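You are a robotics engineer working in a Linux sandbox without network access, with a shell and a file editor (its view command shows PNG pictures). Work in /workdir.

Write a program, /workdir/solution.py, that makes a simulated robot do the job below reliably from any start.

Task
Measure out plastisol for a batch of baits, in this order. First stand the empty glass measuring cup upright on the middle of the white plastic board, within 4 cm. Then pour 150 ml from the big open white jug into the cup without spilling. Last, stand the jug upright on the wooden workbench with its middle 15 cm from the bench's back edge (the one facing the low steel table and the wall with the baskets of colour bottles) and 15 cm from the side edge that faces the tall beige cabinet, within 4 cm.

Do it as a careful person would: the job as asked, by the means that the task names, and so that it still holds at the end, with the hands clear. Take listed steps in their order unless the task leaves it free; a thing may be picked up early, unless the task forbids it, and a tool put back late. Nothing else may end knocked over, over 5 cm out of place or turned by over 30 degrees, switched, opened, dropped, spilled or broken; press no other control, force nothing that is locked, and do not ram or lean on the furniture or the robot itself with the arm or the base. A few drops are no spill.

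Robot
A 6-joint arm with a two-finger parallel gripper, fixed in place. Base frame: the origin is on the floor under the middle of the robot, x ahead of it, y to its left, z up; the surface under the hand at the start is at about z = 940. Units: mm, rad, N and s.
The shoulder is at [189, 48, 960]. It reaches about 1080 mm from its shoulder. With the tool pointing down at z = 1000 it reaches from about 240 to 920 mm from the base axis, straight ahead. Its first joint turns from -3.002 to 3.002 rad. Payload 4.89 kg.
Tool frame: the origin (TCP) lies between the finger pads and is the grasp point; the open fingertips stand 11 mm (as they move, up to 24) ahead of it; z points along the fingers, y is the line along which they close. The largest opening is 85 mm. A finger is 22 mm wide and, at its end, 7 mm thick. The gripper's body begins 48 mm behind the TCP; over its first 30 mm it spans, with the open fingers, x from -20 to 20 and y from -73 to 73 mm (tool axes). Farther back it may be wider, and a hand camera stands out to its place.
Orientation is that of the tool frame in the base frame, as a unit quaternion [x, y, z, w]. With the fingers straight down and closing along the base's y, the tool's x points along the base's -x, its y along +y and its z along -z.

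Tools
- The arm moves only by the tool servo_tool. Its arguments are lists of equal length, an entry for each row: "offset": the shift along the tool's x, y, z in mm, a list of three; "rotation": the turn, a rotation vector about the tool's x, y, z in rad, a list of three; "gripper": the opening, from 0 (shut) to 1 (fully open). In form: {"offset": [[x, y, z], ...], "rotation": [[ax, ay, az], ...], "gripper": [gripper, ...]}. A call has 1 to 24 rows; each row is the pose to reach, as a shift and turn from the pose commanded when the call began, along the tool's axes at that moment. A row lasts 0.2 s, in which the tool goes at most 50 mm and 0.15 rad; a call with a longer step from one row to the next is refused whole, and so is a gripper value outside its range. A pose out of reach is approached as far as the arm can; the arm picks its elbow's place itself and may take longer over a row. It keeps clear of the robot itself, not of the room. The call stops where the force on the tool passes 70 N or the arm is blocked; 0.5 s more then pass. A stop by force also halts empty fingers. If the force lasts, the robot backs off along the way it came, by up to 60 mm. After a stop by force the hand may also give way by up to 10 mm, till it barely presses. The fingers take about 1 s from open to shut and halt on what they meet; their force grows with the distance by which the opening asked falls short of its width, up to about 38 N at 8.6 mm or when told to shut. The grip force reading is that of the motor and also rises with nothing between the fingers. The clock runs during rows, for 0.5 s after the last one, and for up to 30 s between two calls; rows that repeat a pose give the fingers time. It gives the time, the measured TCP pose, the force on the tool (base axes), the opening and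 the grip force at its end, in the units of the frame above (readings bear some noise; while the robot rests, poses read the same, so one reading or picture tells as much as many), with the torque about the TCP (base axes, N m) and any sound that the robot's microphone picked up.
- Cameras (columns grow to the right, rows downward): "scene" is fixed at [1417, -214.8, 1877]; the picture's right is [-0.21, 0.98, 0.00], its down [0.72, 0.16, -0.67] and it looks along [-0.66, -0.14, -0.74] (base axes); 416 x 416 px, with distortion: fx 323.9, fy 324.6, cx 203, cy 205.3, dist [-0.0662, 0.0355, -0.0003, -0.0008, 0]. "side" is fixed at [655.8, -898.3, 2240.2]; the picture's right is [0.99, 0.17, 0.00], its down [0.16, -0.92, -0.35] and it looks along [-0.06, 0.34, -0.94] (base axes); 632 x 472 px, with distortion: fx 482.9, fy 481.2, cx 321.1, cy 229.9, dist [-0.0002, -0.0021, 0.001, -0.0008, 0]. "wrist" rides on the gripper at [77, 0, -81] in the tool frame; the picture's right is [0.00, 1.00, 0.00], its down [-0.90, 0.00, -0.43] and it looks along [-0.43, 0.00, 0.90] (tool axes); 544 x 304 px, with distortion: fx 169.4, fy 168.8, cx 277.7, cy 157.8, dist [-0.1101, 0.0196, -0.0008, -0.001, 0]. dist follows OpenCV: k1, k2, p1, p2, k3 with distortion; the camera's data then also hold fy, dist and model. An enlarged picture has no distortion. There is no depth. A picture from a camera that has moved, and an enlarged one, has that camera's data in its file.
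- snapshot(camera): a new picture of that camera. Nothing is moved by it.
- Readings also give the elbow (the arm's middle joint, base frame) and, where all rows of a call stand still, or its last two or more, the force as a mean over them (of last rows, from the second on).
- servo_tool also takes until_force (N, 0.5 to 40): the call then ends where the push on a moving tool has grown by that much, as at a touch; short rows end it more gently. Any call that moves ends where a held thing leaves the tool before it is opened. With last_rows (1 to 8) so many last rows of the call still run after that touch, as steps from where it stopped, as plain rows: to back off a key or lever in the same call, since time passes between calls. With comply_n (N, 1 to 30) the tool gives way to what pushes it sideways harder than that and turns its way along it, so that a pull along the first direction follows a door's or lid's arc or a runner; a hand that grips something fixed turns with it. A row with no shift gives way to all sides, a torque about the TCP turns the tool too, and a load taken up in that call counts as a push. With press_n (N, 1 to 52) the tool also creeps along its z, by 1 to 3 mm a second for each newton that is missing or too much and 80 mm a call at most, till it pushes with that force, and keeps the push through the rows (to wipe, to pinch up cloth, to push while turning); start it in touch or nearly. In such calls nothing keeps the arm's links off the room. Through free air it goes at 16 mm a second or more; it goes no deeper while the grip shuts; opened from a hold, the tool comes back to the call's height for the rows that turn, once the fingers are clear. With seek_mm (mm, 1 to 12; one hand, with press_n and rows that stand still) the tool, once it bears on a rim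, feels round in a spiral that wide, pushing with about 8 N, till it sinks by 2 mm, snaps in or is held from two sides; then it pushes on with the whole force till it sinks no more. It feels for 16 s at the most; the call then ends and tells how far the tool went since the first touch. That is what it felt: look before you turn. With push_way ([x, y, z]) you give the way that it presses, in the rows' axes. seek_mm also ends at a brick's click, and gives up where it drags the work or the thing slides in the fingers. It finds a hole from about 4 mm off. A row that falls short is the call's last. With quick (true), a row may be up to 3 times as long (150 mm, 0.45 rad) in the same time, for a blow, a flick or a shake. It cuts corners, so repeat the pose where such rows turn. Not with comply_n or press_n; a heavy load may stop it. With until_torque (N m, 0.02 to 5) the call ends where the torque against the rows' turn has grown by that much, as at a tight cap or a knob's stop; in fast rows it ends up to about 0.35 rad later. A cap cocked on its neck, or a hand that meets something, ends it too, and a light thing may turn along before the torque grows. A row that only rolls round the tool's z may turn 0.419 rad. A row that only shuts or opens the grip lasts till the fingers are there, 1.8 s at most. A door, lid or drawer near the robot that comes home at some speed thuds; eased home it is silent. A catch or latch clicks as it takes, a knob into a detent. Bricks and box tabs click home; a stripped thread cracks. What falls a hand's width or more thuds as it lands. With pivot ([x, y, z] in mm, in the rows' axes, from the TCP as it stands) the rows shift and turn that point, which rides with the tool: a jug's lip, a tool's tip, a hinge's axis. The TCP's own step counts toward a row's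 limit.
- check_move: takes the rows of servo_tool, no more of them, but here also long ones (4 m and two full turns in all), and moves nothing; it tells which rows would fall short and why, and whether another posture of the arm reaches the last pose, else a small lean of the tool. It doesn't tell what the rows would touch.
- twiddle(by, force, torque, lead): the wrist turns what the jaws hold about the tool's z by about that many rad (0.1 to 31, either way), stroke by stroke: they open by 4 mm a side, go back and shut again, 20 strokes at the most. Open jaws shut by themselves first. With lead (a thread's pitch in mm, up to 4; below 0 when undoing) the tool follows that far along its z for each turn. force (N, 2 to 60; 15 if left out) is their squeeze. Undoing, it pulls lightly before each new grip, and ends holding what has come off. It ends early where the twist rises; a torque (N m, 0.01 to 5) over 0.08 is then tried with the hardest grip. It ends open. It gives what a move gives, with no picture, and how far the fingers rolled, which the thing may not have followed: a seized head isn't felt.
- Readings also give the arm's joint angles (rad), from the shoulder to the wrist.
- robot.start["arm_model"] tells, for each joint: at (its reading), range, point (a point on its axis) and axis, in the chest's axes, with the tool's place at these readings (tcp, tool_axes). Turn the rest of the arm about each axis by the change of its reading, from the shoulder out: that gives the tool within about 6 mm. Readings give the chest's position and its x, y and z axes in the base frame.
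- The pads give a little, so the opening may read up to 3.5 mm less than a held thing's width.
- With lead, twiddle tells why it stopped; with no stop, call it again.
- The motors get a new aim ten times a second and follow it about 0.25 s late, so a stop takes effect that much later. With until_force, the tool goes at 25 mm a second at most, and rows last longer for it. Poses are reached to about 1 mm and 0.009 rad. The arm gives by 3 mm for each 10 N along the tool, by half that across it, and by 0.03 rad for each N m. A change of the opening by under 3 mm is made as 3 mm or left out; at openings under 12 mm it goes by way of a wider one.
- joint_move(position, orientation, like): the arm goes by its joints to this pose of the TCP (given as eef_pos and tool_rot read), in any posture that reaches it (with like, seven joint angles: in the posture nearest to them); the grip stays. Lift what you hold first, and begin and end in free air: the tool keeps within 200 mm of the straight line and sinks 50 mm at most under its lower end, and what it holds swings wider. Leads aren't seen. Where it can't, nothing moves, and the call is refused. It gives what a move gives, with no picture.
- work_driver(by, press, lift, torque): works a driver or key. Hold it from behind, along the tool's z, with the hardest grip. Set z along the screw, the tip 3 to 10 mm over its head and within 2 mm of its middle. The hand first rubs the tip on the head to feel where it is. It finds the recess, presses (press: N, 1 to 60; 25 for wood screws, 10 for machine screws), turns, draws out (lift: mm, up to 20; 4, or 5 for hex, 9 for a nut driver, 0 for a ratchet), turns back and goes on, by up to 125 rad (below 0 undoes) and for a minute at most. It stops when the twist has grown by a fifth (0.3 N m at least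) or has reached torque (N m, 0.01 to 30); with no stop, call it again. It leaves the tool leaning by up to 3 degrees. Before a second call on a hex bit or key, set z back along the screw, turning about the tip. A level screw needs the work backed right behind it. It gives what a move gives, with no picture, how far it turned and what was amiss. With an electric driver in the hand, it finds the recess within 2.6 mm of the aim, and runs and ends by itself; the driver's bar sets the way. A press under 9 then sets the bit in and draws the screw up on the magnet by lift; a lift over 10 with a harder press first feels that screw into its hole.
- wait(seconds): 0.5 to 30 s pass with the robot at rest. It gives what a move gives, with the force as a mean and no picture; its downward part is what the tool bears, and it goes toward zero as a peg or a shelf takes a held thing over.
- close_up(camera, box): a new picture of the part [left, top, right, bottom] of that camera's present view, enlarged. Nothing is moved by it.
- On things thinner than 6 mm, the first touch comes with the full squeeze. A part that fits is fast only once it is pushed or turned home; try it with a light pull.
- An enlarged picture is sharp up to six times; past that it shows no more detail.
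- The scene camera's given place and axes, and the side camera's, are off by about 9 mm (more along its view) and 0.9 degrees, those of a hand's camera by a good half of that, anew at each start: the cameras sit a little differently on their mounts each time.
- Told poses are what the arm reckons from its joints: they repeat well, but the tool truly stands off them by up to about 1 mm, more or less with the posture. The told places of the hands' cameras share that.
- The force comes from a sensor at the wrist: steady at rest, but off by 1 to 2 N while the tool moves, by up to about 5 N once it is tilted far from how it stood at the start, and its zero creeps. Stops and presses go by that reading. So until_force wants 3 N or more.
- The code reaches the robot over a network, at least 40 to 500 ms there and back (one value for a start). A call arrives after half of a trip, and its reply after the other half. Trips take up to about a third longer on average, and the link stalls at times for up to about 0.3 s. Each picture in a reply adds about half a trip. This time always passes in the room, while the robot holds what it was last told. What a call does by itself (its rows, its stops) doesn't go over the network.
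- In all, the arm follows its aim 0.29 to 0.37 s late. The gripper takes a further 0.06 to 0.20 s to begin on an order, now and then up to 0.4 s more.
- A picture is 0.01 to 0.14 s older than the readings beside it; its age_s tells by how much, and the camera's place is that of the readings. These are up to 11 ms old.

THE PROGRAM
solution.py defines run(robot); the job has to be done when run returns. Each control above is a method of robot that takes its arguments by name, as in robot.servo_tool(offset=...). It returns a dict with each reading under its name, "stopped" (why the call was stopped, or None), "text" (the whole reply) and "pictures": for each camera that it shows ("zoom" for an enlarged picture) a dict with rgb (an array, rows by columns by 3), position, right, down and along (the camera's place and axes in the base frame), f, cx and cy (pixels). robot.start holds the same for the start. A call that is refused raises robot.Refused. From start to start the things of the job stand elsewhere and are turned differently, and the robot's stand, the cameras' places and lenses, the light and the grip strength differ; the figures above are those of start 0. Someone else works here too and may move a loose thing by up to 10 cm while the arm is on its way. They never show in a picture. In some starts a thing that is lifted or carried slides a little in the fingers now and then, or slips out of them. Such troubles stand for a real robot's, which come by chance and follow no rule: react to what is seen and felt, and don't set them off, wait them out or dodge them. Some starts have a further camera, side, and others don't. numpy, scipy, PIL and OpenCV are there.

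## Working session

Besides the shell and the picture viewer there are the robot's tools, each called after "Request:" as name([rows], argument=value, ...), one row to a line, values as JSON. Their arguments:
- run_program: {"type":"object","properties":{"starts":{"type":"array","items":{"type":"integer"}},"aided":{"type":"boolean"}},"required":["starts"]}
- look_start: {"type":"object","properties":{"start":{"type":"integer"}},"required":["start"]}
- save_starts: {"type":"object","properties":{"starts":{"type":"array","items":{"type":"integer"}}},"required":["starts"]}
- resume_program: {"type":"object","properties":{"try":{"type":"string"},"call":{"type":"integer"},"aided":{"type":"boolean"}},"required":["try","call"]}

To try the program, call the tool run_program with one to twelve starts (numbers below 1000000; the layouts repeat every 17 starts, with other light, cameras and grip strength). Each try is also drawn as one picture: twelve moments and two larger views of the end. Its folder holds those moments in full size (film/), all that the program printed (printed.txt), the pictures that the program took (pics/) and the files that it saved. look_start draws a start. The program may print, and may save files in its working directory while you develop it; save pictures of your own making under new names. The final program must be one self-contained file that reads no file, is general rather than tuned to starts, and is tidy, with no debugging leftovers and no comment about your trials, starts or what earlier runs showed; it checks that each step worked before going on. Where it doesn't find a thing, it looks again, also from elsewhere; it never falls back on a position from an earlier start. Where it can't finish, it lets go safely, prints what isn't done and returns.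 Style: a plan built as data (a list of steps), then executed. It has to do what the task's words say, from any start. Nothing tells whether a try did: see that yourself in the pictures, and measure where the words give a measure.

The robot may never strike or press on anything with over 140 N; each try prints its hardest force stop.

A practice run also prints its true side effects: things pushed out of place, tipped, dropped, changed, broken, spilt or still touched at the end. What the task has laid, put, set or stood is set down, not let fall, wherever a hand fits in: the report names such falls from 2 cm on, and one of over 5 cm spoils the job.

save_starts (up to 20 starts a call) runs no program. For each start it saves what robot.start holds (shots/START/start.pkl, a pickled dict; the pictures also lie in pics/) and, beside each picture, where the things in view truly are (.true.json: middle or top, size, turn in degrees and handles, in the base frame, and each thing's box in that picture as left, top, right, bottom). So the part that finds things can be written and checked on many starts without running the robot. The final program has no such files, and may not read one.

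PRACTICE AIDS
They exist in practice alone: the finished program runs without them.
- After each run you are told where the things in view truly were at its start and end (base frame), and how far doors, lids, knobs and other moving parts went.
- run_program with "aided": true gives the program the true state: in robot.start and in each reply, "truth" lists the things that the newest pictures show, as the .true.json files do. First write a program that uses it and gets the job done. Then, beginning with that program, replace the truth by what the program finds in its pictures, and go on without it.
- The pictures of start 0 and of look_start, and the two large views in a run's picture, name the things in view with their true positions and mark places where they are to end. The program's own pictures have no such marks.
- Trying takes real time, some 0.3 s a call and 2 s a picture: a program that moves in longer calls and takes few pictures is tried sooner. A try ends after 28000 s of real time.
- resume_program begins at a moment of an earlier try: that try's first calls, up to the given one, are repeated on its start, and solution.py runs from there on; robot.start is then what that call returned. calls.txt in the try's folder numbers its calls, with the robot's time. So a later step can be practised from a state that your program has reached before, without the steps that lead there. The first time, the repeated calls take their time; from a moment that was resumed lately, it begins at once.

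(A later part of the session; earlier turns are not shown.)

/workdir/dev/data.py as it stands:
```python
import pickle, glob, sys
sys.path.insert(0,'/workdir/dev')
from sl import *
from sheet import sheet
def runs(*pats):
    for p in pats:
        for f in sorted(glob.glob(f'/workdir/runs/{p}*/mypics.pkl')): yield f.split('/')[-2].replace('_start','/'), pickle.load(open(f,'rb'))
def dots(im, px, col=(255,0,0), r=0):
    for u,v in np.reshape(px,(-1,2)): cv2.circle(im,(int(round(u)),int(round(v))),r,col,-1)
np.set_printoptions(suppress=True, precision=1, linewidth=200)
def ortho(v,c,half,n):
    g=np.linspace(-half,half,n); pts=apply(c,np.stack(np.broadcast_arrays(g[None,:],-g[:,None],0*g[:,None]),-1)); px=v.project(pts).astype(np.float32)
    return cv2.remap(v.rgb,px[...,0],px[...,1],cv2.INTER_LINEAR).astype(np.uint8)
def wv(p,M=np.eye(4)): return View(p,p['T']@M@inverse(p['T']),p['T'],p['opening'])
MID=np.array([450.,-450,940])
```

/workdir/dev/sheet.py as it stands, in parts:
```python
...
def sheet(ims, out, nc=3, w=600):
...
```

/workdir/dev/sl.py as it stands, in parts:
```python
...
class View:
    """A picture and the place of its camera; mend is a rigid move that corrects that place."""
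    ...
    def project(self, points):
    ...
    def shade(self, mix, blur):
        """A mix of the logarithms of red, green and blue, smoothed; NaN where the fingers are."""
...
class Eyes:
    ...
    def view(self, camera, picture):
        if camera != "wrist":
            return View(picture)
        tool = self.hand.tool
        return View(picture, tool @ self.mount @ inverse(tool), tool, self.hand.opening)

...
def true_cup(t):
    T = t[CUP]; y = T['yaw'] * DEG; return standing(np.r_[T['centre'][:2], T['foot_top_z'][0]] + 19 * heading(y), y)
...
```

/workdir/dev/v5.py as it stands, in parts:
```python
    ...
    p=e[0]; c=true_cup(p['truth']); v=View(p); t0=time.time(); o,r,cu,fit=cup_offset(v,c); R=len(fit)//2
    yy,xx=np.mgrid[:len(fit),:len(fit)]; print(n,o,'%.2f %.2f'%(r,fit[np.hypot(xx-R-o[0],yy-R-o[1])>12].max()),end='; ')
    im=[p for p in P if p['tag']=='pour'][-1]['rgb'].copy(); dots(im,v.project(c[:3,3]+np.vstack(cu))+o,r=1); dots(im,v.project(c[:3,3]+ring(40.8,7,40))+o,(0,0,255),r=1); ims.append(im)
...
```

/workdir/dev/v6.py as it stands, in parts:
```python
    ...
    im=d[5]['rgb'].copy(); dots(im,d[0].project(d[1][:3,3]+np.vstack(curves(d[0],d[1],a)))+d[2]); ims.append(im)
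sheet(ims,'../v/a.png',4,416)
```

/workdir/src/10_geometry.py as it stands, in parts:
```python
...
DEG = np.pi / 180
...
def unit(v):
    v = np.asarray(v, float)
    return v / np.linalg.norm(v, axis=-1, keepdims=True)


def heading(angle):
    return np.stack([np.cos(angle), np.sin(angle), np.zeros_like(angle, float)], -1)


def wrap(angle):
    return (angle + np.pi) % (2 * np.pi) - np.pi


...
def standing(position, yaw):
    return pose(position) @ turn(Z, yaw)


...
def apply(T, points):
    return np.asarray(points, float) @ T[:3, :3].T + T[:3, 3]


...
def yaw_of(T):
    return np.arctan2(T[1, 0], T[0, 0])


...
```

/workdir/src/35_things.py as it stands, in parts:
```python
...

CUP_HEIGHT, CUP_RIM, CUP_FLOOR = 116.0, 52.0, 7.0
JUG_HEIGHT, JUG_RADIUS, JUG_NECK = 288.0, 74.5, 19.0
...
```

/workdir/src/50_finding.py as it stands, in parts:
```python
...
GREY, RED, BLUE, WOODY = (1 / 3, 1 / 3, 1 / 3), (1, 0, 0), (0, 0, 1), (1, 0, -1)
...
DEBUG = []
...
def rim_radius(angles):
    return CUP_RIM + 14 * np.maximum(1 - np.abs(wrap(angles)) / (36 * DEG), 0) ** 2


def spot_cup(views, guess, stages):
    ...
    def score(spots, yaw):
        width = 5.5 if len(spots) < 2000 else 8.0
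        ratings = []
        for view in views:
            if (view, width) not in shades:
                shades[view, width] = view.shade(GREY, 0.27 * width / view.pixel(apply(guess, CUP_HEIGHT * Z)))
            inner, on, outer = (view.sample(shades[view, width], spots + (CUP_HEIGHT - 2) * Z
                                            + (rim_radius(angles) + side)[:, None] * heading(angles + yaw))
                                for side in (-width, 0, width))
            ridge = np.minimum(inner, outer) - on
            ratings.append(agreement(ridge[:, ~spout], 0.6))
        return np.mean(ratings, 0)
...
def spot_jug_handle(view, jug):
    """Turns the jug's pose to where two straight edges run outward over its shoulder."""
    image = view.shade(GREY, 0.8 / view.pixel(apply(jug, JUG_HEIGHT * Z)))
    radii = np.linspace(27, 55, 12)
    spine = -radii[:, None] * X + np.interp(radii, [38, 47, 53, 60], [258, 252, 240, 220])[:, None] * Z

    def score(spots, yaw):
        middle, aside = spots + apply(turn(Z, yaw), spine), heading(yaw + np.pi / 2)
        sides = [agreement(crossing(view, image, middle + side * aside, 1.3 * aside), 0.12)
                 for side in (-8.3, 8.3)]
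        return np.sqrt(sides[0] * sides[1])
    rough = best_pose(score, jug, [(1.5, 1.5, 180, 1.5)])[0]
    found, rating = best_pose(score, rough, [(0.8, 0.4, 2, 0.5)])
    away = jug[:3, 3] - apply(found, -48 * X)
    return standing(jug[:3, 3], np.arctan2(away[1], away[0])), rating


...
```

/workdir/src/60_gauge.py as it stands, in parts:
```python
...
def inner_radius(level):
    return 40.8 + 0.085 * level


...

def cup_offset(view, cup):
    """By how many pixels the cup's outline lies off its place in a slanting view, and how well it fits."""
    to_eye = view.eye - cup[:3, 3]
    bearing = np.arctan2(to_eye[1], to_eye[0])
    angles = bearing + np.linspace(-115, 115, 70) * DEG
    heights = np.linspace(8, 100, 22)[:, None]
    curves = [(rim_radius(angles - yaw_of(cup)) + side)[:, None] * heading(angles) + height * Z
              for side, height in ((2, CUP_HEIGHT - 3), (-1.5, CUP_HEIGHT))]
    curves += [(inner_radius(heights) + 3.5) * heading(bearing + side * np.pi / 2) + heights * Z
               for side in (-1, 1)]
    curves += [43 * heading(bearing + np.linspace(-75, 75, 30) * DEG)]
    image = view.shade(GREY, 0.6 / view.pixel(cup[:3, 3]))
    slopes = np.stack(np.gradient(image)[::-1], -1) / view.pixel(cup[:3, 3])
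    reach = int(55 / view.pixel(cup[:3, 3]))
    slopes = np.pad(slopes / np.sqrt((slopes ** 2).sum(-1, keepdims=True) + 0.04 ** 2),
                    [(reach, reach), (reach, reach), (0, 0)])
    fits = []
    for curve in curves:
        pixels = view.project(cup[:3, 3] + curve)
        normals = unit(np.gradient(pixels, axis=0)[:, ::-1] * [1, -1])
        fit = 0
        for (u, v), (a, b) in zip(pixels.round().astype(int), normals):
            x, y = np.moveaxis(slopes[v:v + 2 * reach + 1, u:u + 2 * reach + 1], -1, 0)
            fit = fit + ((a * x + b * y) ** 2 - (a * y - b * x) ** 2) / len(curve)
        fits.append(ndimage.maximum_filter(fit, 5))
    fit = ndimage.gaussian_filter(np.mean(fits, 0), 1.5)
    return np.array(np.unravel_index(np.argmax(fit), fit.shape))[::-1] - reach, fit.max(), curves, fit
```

View /workdir/v/a.png

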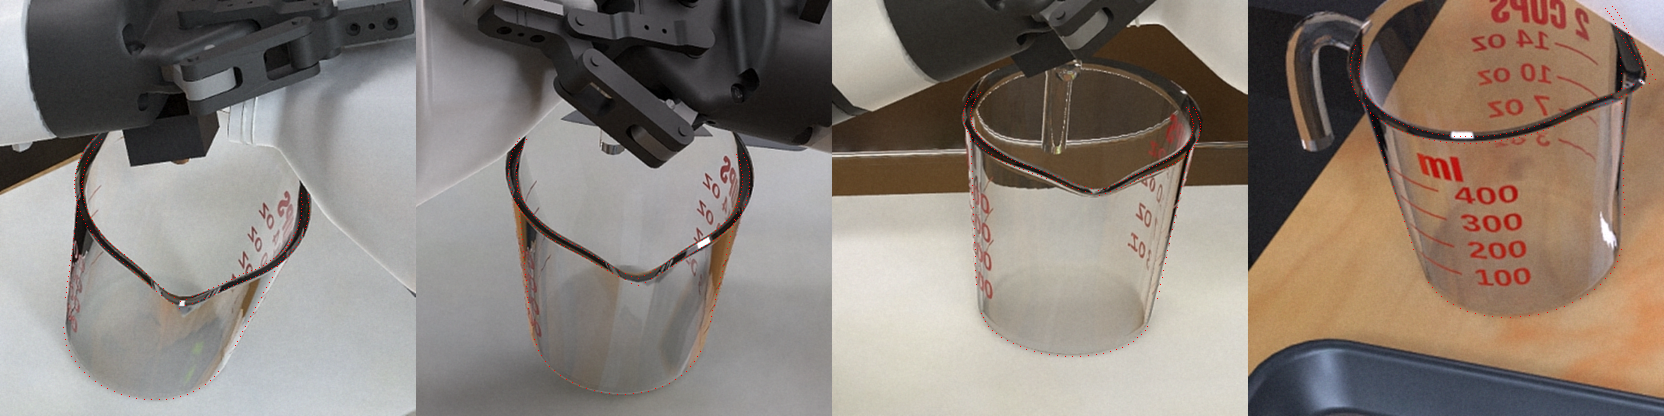

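```bash
cd /workdir; python - <<'E'
p='src/60_gauge.py'; s=open(p).read()
s=s[:s.index('def cup_offset')]+'''def cup_offset(view, cup):
    """By how many pixels the cup's outline lies off its place in a slanting view, and how well it fits."""
    foot, pixel = cup[:3, 3], view.pixel(cup[:3, 3])
    front = bearing(view.eye - foot)
    angles = front + np.linspace(-110, 110, 80) * DEG
    heights = np.linspace(10, 95, 22)[:, None]
    curves = [(rim_radius(angles - yaw_of(cup)) + side)[:, None] * heading(angles) + CUP_RIM_HEIGHT * Z
              for side in (2.3, -1.2)]
    curves += [(inner_radius(heights) + 3.2) * heading(front + side * np.pi / 2) + heights * Z
               for side in (-1, 1)]
    curves += [42.5 * heading(front + np.linspace(-75, 75, 40) * DEG)]
    slopes = np.stack(np.gradient(view.shade(GREY, 0.8 / pixel))[::-1], -1) / pixel
    slopes /= np.sqrt((slopes ** 2).sum(-1, keepdims=True) + 0.08 ** 2)
    reach = int(60 / pixel)
    slopes = np.pad(np.float32(slopes), [(reach, reach), (reach, reach), (0, 0)])
    fit = 0
    for curve, weight in zip(curves, (1, 1, 0.6, 0.6, 1)):
        pixels = view.project(foot + curve).clip(0, [view.width - 1, view.height - 1])
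        normals = unit(np.gradient(view.project(foot + curve), axis=0)[:, ::-1] * [1, -1])
        fit += weight * np.abs(sum(slopes[v:v + 2 * reach + 1, u:u + 2 * reach + 1] @ np.float32(normal)
                                   for (u, v), normal in zip(np.int32(pixels.round()), normals))) / len(curve)
    DEBUG.append(fit)
    return np.array(np.unravel_index(np.argmax(fit), fit.shape))[::-1] - reach, fit.max()


class Gauge:
    """Reads how much is in the cup, by comparing pictures of the fixed camera with one of it empty.

    The near and the far wall are unrolled, so that the liquid's foot and its top become level lines.
    """

    STEP = 0.25
    LEVELS = np.arange(-14, 62, STEP)

    def __init__(self, view, cup):
        offset, self.fit = cup_offset(view, cup)
        foot = apply(cup, CUP_FLOOR * Z)
        angles = bearing(view.eye - foot) + np.linspace(-56, 56, 96) * DEG + np.array([0, np.pi])[:, None, None]
        levels = self.LEVELS[:, None, None]
        pixels = view.project(foot + inner_radius(levels) * heading(angles) + levels * Z) + offset
        self.pixels = np.moveaxis(pixels, -1, 0)[::-1]
        self.blur = 0.55 / np.linalg.norm(unit(view.eye - foot)[:2]) / self.STEP
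        self.empty = self.walls(view)

    def walls(self, view):
        """Brightness and blue-green tint by wall (near, far), level and direction."""
        return np.array([ndimage.map_coordinates(view.shade(mix, 0.7), self.pixels, order=1, mode="nearest")
                         for mix in (GREY, (-2, 1, 1))])

    def edges(self, walls):
        """The size of the step at each level, in each eighth of each wall."""
        parts = walls.reshape(walls.shape[:3] + (8, -1)).mean(-1)
        return 2.5 * self.blur * np.linalg.norm(ndimage.gaussian_filter1d(parts, self.blur, 2, order=1), axis=0)

    def profiles(self, view):
        walls = self.walls(view)
        new = np.minimum(self.edges(walls), self.edges(walls - self.empty))
        near, far = np.log1p(np.minimum(new, 0.15) / 0.012).mean(-1)
        change = np.linalg.norm(ndimage.uniform_filter(walls - self.empty, (1, 1, 5, 7)), axis=0)
        wet = np.clip(change / 0.04 - 0.5, 0, 1).mean(-1)
        tint = np.median((walls - self.empty)[1], -1)
        return near, far, wet, tint


'''
open(p,'w').write(s)
p='src/35_things.py'; s=open(p).read()
s=s.replace("CUP_HEIGHT, CUP_RIM, CUP_FLOOR = 116.0, 52.0, 7.0","CUP_HEIGHT, CUP_RIM_HEIGHT, CUP_RIM, CUP_FLOOR = 116.0, 108.0, 53.5, 5.0"); open(p,'w').write(s)
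p='src/50_finding.py'; s=open(p).read()
s=s.replace("CUP_RIM + 14 *","CUP_RIM + 14.5 *").replace("(CUP_HEIGHT - 2) * Z","CUP_RIM_HEIGHT * Z").replace("""    away = jug[:3, 3] - apply(found, -48 * X)
    return standing(jug[:3, 3], np.arctan2(away[1], away[0])), rating""","""    return standing(jug[:3, 3], bearing(jug[:3, 3] - apply(found, -48 * X))), rating"""); open(p,'w').write(s)
p='src/10_geometry.py'; s=open(p).read()
s=s.replace("def wrap(","def bearing(v):\n    return np.arctan2(v[1], v[0])\n\n\ndef wrap("); open(p,'w').write(s)
E
./mk.sh d2; cd dev; cat > v7.py <<'E'
from data import *
ims=[]
for n,P in runs('038','039'):
    e=[p for p in P if p['tag']=='empty']
    if not e: continue
    p=e[0]; c=true_cup(p['truth']); g=Gauge(View(p),c); fit=DEBUG[-1]; o=np.unravel_index(fit.argmax(),fit.shape); yy,xx=np.mgrid[:len(fit),:len(fit)]
    print(n,np.array(o)[::-1]-len(fit)//2,'%.2f %.2f'%(g.fit,fit[np.hypot(xx-o[1],yy-o[0])>12].max()),end='; ')
    F=[p for p in P if p['tag'] in('pour','back')][-6:]; im=np.zeros((len(g.LEVELS),6*70,3),np.uint8)
    for k,q in enumerate(F):
        near,far,wet,tint=g.profiles(View(q)); y=np.arange(len(near))[::-1]
        for val,col in ((wet[1]*60,(60,60,255)),(tint[0]*300,(150,150,0)),(far*25,(0,200,0)),(near*25,(255,255,255))): cv2.polylines(im,[np.int32(np.c_[k*70+val.clip(0,68),y])],False,col)
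    for z in (0,27): im[len(near)-1-int((z+14)*4),::4]=(255,0,0)
    im[:,-2:]=255; cv2.putText(im,n,(5,14),0,.5,(255,255,0)); ims.append(im)
sheet(ims,'../v/a.png',4,420)
E
python v7.py
```

```text
038/20 [-39  37] 2.73 1.26; 038/22 [31 30] 2.52 1.17; 038/23 [12 39] 2.88 1.79; 038/24 [-4 33] 2.31 1.31; 038/25 [ 10 -25] 2.94 1.17; 038/28 [-35 -30] 2.68 1.12; 038/30 [ 20 -18] 2.94 1.27; 038/32 [28 -8] 3.09 1.36; 039/21 [-22  -7] 1.93 1.54; 039/23 [16 47] 2.54 1.73; 039/26 [-10  60] 2.62 1.99; 039/27 [ 28 -51] 2.46 1.08; 039/29 [-17  36] 2.66 1.30; 039/31 [15 10] 2.41 1.68; 039/32 [35 -9] 3.11 1.50; 
```

View /workdir/v/a.png

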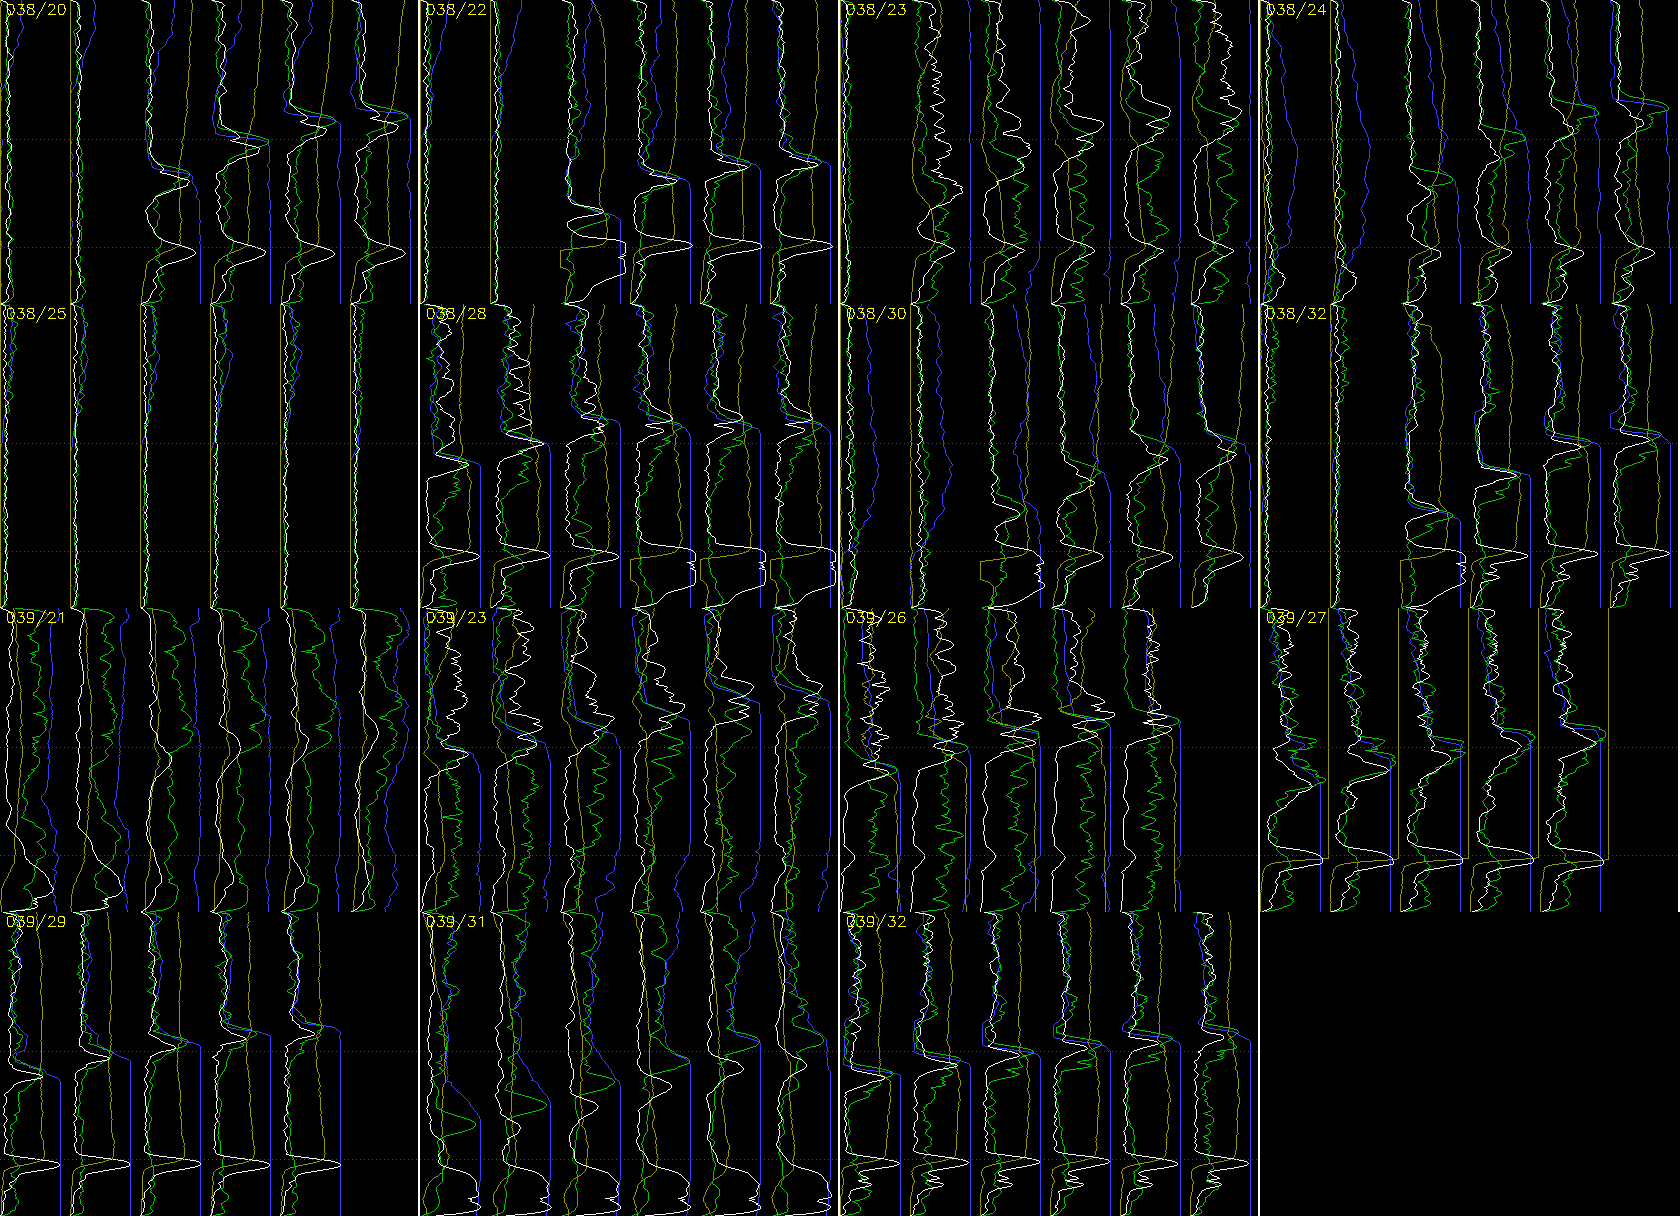

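```bash
cd /workdir; ls; ls src dev; wc -l src/*; cat mk.sh; cat src/10_geometry.py src/20_arm.py
```

```text
dev
mk.sh
mont.py
pics
runs
shots
solution.py
src
start0
tab.py
v
dev:
an14.py
an30.py
an39.py
an8.py
base.py
d1.py
d2.py
data.py
e1.py
e10.py
e11.py
e12.py
e13.py
e14.py
e15.py
e16.py
e17.py
e18.py
e19.py
e2.py
e20.py
e3.py
e4.py
e5.py
e6.py
e7.py
e8.py
e9.py
fake.py
fit8.py
fit9.py
g1.py
g2.py
kin.py
lib.py
lim.pkl
lim2.pkl
mm.pkl
old_arm.py
pick.py
plot.py
prof.py
r1.py
r2.py
r3.py
sheet.py
sl.py
stub.py
surv.py
t1.py
v1.py
v2.py
v3.py
v4.py
v5.py
v6.py
v7.py
x.py
xl.py

src:
10_geometry.py
20_arm.py
30_hand.py
35_things.py
40_views.py
50_finding.py
60_gauge.py
70_job.py
   97 src/10_geometry.py
  200 src/20_arm.py
   82 src/30_hand.py
   86 src/35_things.py
   83 src/40_views.py
  213 src/50_finding.py
   75 src/60_gauge.py
  271 src/70_job.py
 1107 total
#!/bin/bash
cd /workdir; cat src/*.py dev/stub.py > dev/sl.py
if [ -z "$1" ]; then cat src/*.py > solution.py; else cat dev/sl.py dev/$1.py > solution.py; fi
from itertools import combinations, product

import cv2
import numpy as np
from scipy import ndimage, optimize
from scipy.spatial.transform import Rotation

X, Y, Z = np.eye(3)
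DEG = np.pi / 180


class Trouble(Exception):
    """A step did not work."""


# ---------------------------------------------------------------- poses (4 x 4, mm)

def unit(v):
    v = np.asarray(v, float)
    return v / np.linalg.norm(v, axis=-1, keepdims=True)


def heading(angle):
    return np.stack([np.cos(angle), np.sin(angle), np.zeros_like(angle, float)], -1)


def bearing(v):
    return np.arctan2(v[1], v[0])


def wrap(angle):
    return (angle + np.pi) % (2 * np.pi) - np.pi


def pose(position=(0, 0, 0), axes=np.eye(3)):
    T = np.eye(4)
    T[:3, :3], T[:3, 3] = axes, position
    return T


def turn(axis, angle):
    return pose(axes=Rotation.from_rotvec(unit(axis) * angle).as_matrix())


def facing(position, z, x_hint):
    """The pose with this z axis whose x axis is nearest to the hint."""
    z = unit(z)
    x = unit(x_hint - z * np.dot(x_hint, z))
    return pose(position, np.column_stack([x, np.cross(z, x), z]))


def standing(position, yaw):
    return pose(position) @ turn(Z, yaw)


def inverse(T):
    return pose(-T[:3, :3].T @ T[:3, 3], T[:3, :3].T)


def apply(T, points):
    return np.asarray(points, float) @ T[:3, :3].T + T[:3, 3]


def rotvec(T):
    return Rotation.from_matrix(T[:3, :3]).as_rotvec()


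def twist(shift, vector):
    return pose(shift, Rotation.from_rotvec(vector).as_matrix())


def yaw_of(T):
    return np.arctan2(T[1, 0], T[0, 0])


def tilt_of(T):
    return np.arccos(np.clip(T[2, 2], -1, 1))


def gap(A, B):
    """Distance and angle between two poses."""
    D = inverse(A) @ B
    return np.linalg.norm(D[:3, 3]), np.linalg.norm(rotvec(D))


def partway(A, B, share):
    D = inverse(A) @ B
    return A @ twist(D[:3, 3] * share, rotvec(D) * share)


def line(A, B, mm, rad):
    """Poses from A (left out) straight to B, no farther apart than mm and rad."""
    distance, angle = gap(A, B)
    count = max(1, int(np.ceil(max(distance / mm, angle / rad))))
    return [partway(A, B, k / count) for k in range(1, count + 1)]


# ---------------------------------------------------------------- the arm

SHOULDER = np.array([60.0, 0.0, 960.0])
UPPER_ARM, FOREARM, WRIST_OFFSET, WRIST_LINK, HAND_LENGTH = 425.0, 392.0, 134.0, 100.0, 242.0
JOINT_LOW = np.array([-2.0, -0.9, 0.12, -1.10, -2.55, -2.98])
JOINT_HIGH = np.array([0.5, 1.7, 2.6, 4.70, 2.55, 2.98])
FULL_OPENING = 85.0
CAMERA_ON_TOOL = facing([77, 0, -81], [-0.43, 0, 0.903], X)


def arm_points(q):
    """Sideways axis, elbow, first wrist joint and tool pose for joint angles (..., 6)."""
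    q = np.asarray(q, float)
    out, side = heading(q[..., 0]), heading(q[..., 0] + np.pi / 2)

    def lean(angle):
        return np.sin(angle)[..., None] * out + np.cos(angle)[..., None] * Z

    pitch = q[..., 1] + q[..., 2] - q[..., 3]
    elbow = SHOULDER + UPPER_ARM * lean(q[..., 1])
    wrist = elbow + FOREARM * lean(q[..., 1] + q[..., 2])
    link = lean(pitch + np.pi / 2)
    z = np.cos(q[..., 4:5]) * side - np.sin(q[..., 4:5]) * lean(pitch)
    x = -np.cos(q[..., 5:6]) * link - np.sin(q[..., 5:6]) * np.cross(z, link)
    tool = np.zeros(q.shape[:-1] + (4, 4))
    tcp = wrist + WRIST_OFFSET * side + WRIST_LINK * link + HAND_LENGTH * z
    tool[..., :3, :] = np.stack([x, np.cross(z, x), z, tcp], -1)
    tool[..., 3, 3] = 1
    return side, elbow, wrist, tool


def tool_pose(q):
    return arm_points(q)[3]


def joints_for(tool, flip):
    """Joint angles for tool poses (..., 4, 4) with the wrist bent either way; NaN out of reach."""
    tool = np.asarray(tool)
    x, z = tool[..., :3, 0], tool[..., :3, 2]
    centre = tool[..., :3, 3] - HAND_LENGTH * z - SHOULDER
    with np.errstate(invalid="ignore", divide="ignore"):
        base = (np.arctan2(centre[..., 1], centre[..., 0])
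                - np.arcsin(WRIST_OFFSET / np.hypot(centre[..., 0], centre[..., 1])))
        out, side = heading(base), heading(base + np.pi / 2)
        bend = flip * np.arccos(np.clip((z * side).sum(-1), -1, 1))
        link = np.cross(z, side) / np.sin(bend)[..., None]
        pitch = np.arctan2(-link[..., 2], (link * out).sum(-1))
        wrist = centre - WRIST_LINK * link
        ahead, up = (wrist * out).sum(-1), wrist[..., 2]
        elbow = np.arccos((ahead ** 2 + up ** 2 - UPPER_ARM ** 2 - FOREARM ** 2)
                          / (2 * UPPER_ARM * FOREARM))
        shoulder = (np.arctan2(ahead, up)
                    - np.arctan2(FOREARM * np.sin(elbow), UPPER_ARM + FOREARM * np.cos(elbow)))
        nod = wrap(shoulder + elbow - pitch - 1.8) + 1.8
        roll = np.arctan2((np.cross(x, link) * z).sum(-1), -(link * x).sum(-1))
    return np.stack([base, shoulder, elbow, nod, bend, roll], -1)


def hand_balls(opening):
    """The gripper and its camera as balls (x, y, z, radius) in the tool frame."""
    half = opening / 2
    finger = [(0, half + 4, 8, 12), (0, half + 10, -15, 16), (0, 35 + half / 2, -48, 22),
              (0, 40, -78, 26)]
    body = [(0, 0, -90, 42), (0, 0, -130, 45), (77, 0, -92, 32), (45, 0, -120, 26),
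            (-40, 0, -103, 26), (0, 0, -185, 46), (0, 0, -242, 60)]
    return np.array(finger + [(x, -y, z, r) for x, y, z, r in finger] + body, float)


def between(a, b, count):
    return a[:, None] + (b - a)[:, None] * np.linspace(0, 1, count)[:, None]


def box_distance(points, low, high):
    outside = np.maximum(np.subtract(low, points), points - np.asarray(high))
    return np.linalg.norm(np.maximum(outside, 0), axis=-1) + np.minimum(outside.max(-1), 0)


def segment_distance(points, a, b):
    a, way = a[:, None], (b - a)[:, None]
    share = np.clip(((points - a) * way).sum(-1) / (way * way).sum(-1), 0, 1)
    return np.linalg.norm(points - a - share[..., None] * way, axis=-1)


class Space:
    """Tells how much room the arm has, and finds ways for it.

    boxes: (low, high) corners; posts: (x, y, radius, top); load: balls in the tool frame.
    """

    def __init__(self, boxes, posts, opening, load=()):
        self.boxes, self.posts = boxes, posts
        self.balls = np.vstack([np.reshape(load, (-1, 4)), hand_balls(opening)])

    def room(self, q):
        """The least free distance (mm) in each of these postures; below 0 where one is barred."""
        q = np.atleast_2d(q)
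        reachable = np.isfinite(q).all(1)
        q = np.nan_to_num(q)
        side, elbow, wrist, tool = arm_points(q)
        upper = (SHOULDER + 138 * side, elbow + 138 * side)
        forearm = between(elbow, wrist, 9)
        hand = np.einsum("nij,kj->nki", tool[:, :3, :3], self.balls[:, :3]) + tool[:, None, :3, 3]
        points = np.concatenate([between(*upper, 7), forearm,
                                 between(wrist, wrist + WRIST_OFFSET * side, 3), hand], 1)
        radii = np.r_[80, [60] * 5, 80, 68, [48] * 8, 62, 48, 62, self.balls[:, 3]]
        free = [box_distance(points, *box) - radii for box in self.boxes]
        for x, y, radius, top in self.posts:
            aside = np.hypot(points[..., 0] - x, points[..., 1] - y) - radius
            free.append(np.hypot(np.maximum(aside, 0), np.maximum(points[..., 2] - top, 0)) - radii)
        # The robot's own mast, head, stand and links.
        mast = ([-163, -97, 0], [-163, -97, 1500])
        head = ([-110, -118, 1490], [-40, -22, 1540])
        stand = ([-170, -200, 0], [170, 170, 830])
        outer, outer_radii = hand[:, :-2], self.balls[:-2, 3]
        free += [box_distance(forearm, *mast) - 170, box_distance(forearm, *head) - 97,
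                 box_distance(hand, *mast) - 125 - self.balls[:, 3],
                 box_distance(hand, *head) - 60 - self.balls[:, 3],
                 box_distance(hand, *stand) - self.balls[:, 3],
                 box_distance(hand, SHOULDER - 200 * Z, SHOULDER) - 100 - self.balls[:, 3],
                 segment_distance(outer, elbow, wrist) - 72 - outer_radii,
                 segment_distance(hand, *upper) - 90 - self.balls[:, 3],
                 300 * (q - JOINT_LOW), 300 * (JOINT_HIGH - q)]
        return np.where(reachable, np.concatenate(free, 1).min(1), -999.0)

    def way(self, start, goal, margin=20.0, seed=0):
        """Postures that lead from start to goal by straight joint moves, or None."""
        ends = np.array([start, goal])
        slack = np.minimum(self.room(ends) - 2, margin)

        def clear(a, b):
            q = np.linspace(a, b, 2 + int(np.abs(b - a).max() / 0.04))
            near = np.abs(q[:, None] - ends).max(-1)
            return (self.room(q) >= np.minimum((slack + 25 * near).min(1), margin)).all()

        if clear(start, goal):
            return [goal]
        rng = np.random.default_rng(seed)
        trees = [[[start]], [[goal]]]
        for attempt in range(2500):
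            spread = 0.25 + attempt / 600
            via = (start + (goal - start) * rng.uniform(0, 1, 6)
                   + rng.normal(0, spread, 6) * [0.5, 0.5, 0.7, 1, 1, 1])
            if self.room(via)[0] < margin:
                continue
            joined = []
            for tree in trees:
                nearest = sorted(tree, key=lambda path: np.abs(path[-1] - via).sum())[:3]
                branch = next((path for path in nearest if clear(path[-1], via)), None)
                if branch:
                    tree.append(branch + [via])
                    joined.append(branch)
            if len(joined) == 2:
                path, short = joined[0] + [via] + joined[1][::-1], []
                while len(path) > 1:
                    far = next((k for k in range(len(path) - 1, 1, -1) if clear(path[0], path[k])), 1)
                    path = path[far:]
                    short.append(path[0])
                return short
        return None

    def allows(self, poses, flip, margin=5.0):
        """Whether the arm can run through these tool poses."""
        q = joints_for(np.array(poses), flip)
        return bool((self.room(q) >= margin).all() and (np.abs(np.diff(q, axis=0)) < 0.6).all())

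    def route(self, start, goal, flip, rise=0.0, margin=15.0, detours=150):
        """Tool poses for a short carry, turning about the vertical and at most rise higher."""
        slack = np.minimum(self.room(joints_for(np.array([start, goal]), flip)) - 2, margin)
        if slack.min() < -15:
            return None
        spin = wrap(np.arctan2(goal[1, 1], goal[0, 1]) - np.arctan2(start[1, 1], start[0, 1]))
        rest = rotvec(inverse(start) @ turn(Z, -spin) @ goal)
        ends = np.array([np.r_[start[:3, 3], 0], np.r_[goal[:3, 3], 1]])
        rng = np.random.default_rng(0)
        options = []
        for k in range(detours + 1):
            vias = ends[0] + (ends[1] - ends[0]) * np.sort(rng.uniform(0, 1, (2, 1)), 0)
            vias[:, :2] += rng.normal(0, 15 + 100 * k / 150, (2, 2))
            vias[:, 2] += rng.uniform(0, rise)
            vias[:, 3] = np.sort(rng.uniform(-0.3, 1.3, 2).clip(0, 1))
            nodes = np.vstack([ends[0], vias, ends[1]]) if k else ends
            legs = np.diff(nodes, axis=0)
            lengths = np.linalg.norm(legs[:, :3], axis=1)
            for angle in (spin, spin - 2 * np.pi * np.sign(spin)):
                rows = np.maximum(lengths / 12, legs[:, 3] * np.hypot(angle, np.linalg.norm(rest)) / 0.04)
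                options.append((lengths.sum() + 40 * abs(angle), angle, nodes, rows))
        for _, angle, nodes, rows in sorted(options, key=lambda option: option[0]):
            path = np.vstack([np.linspace(a, b, int(n) + 2)[1:]
                              for a, b, n in zip(nodes, nodes[1:], rows)])
            poses = np.tile(np.eye(4), (len(path), 1, 1))
            poses[:, :3, 3] = path[:, :3]
            poses[:, :3, :3] = (Rotation.from_rotvec(path[:, 3:] * angle * Z).as_matrix()
                                @ start[:3, :3] @ Rotation.from_rotvec(path[:, 3:] * rest).as_matrix())
            count = np.arange(len(path))
            needed = np.minimum(np.minimum(slack[0] + count, slack[1] + count[::-1]), margin)
            if self.allows(poses, flip, needed):
                return list(poses)
        return None
```

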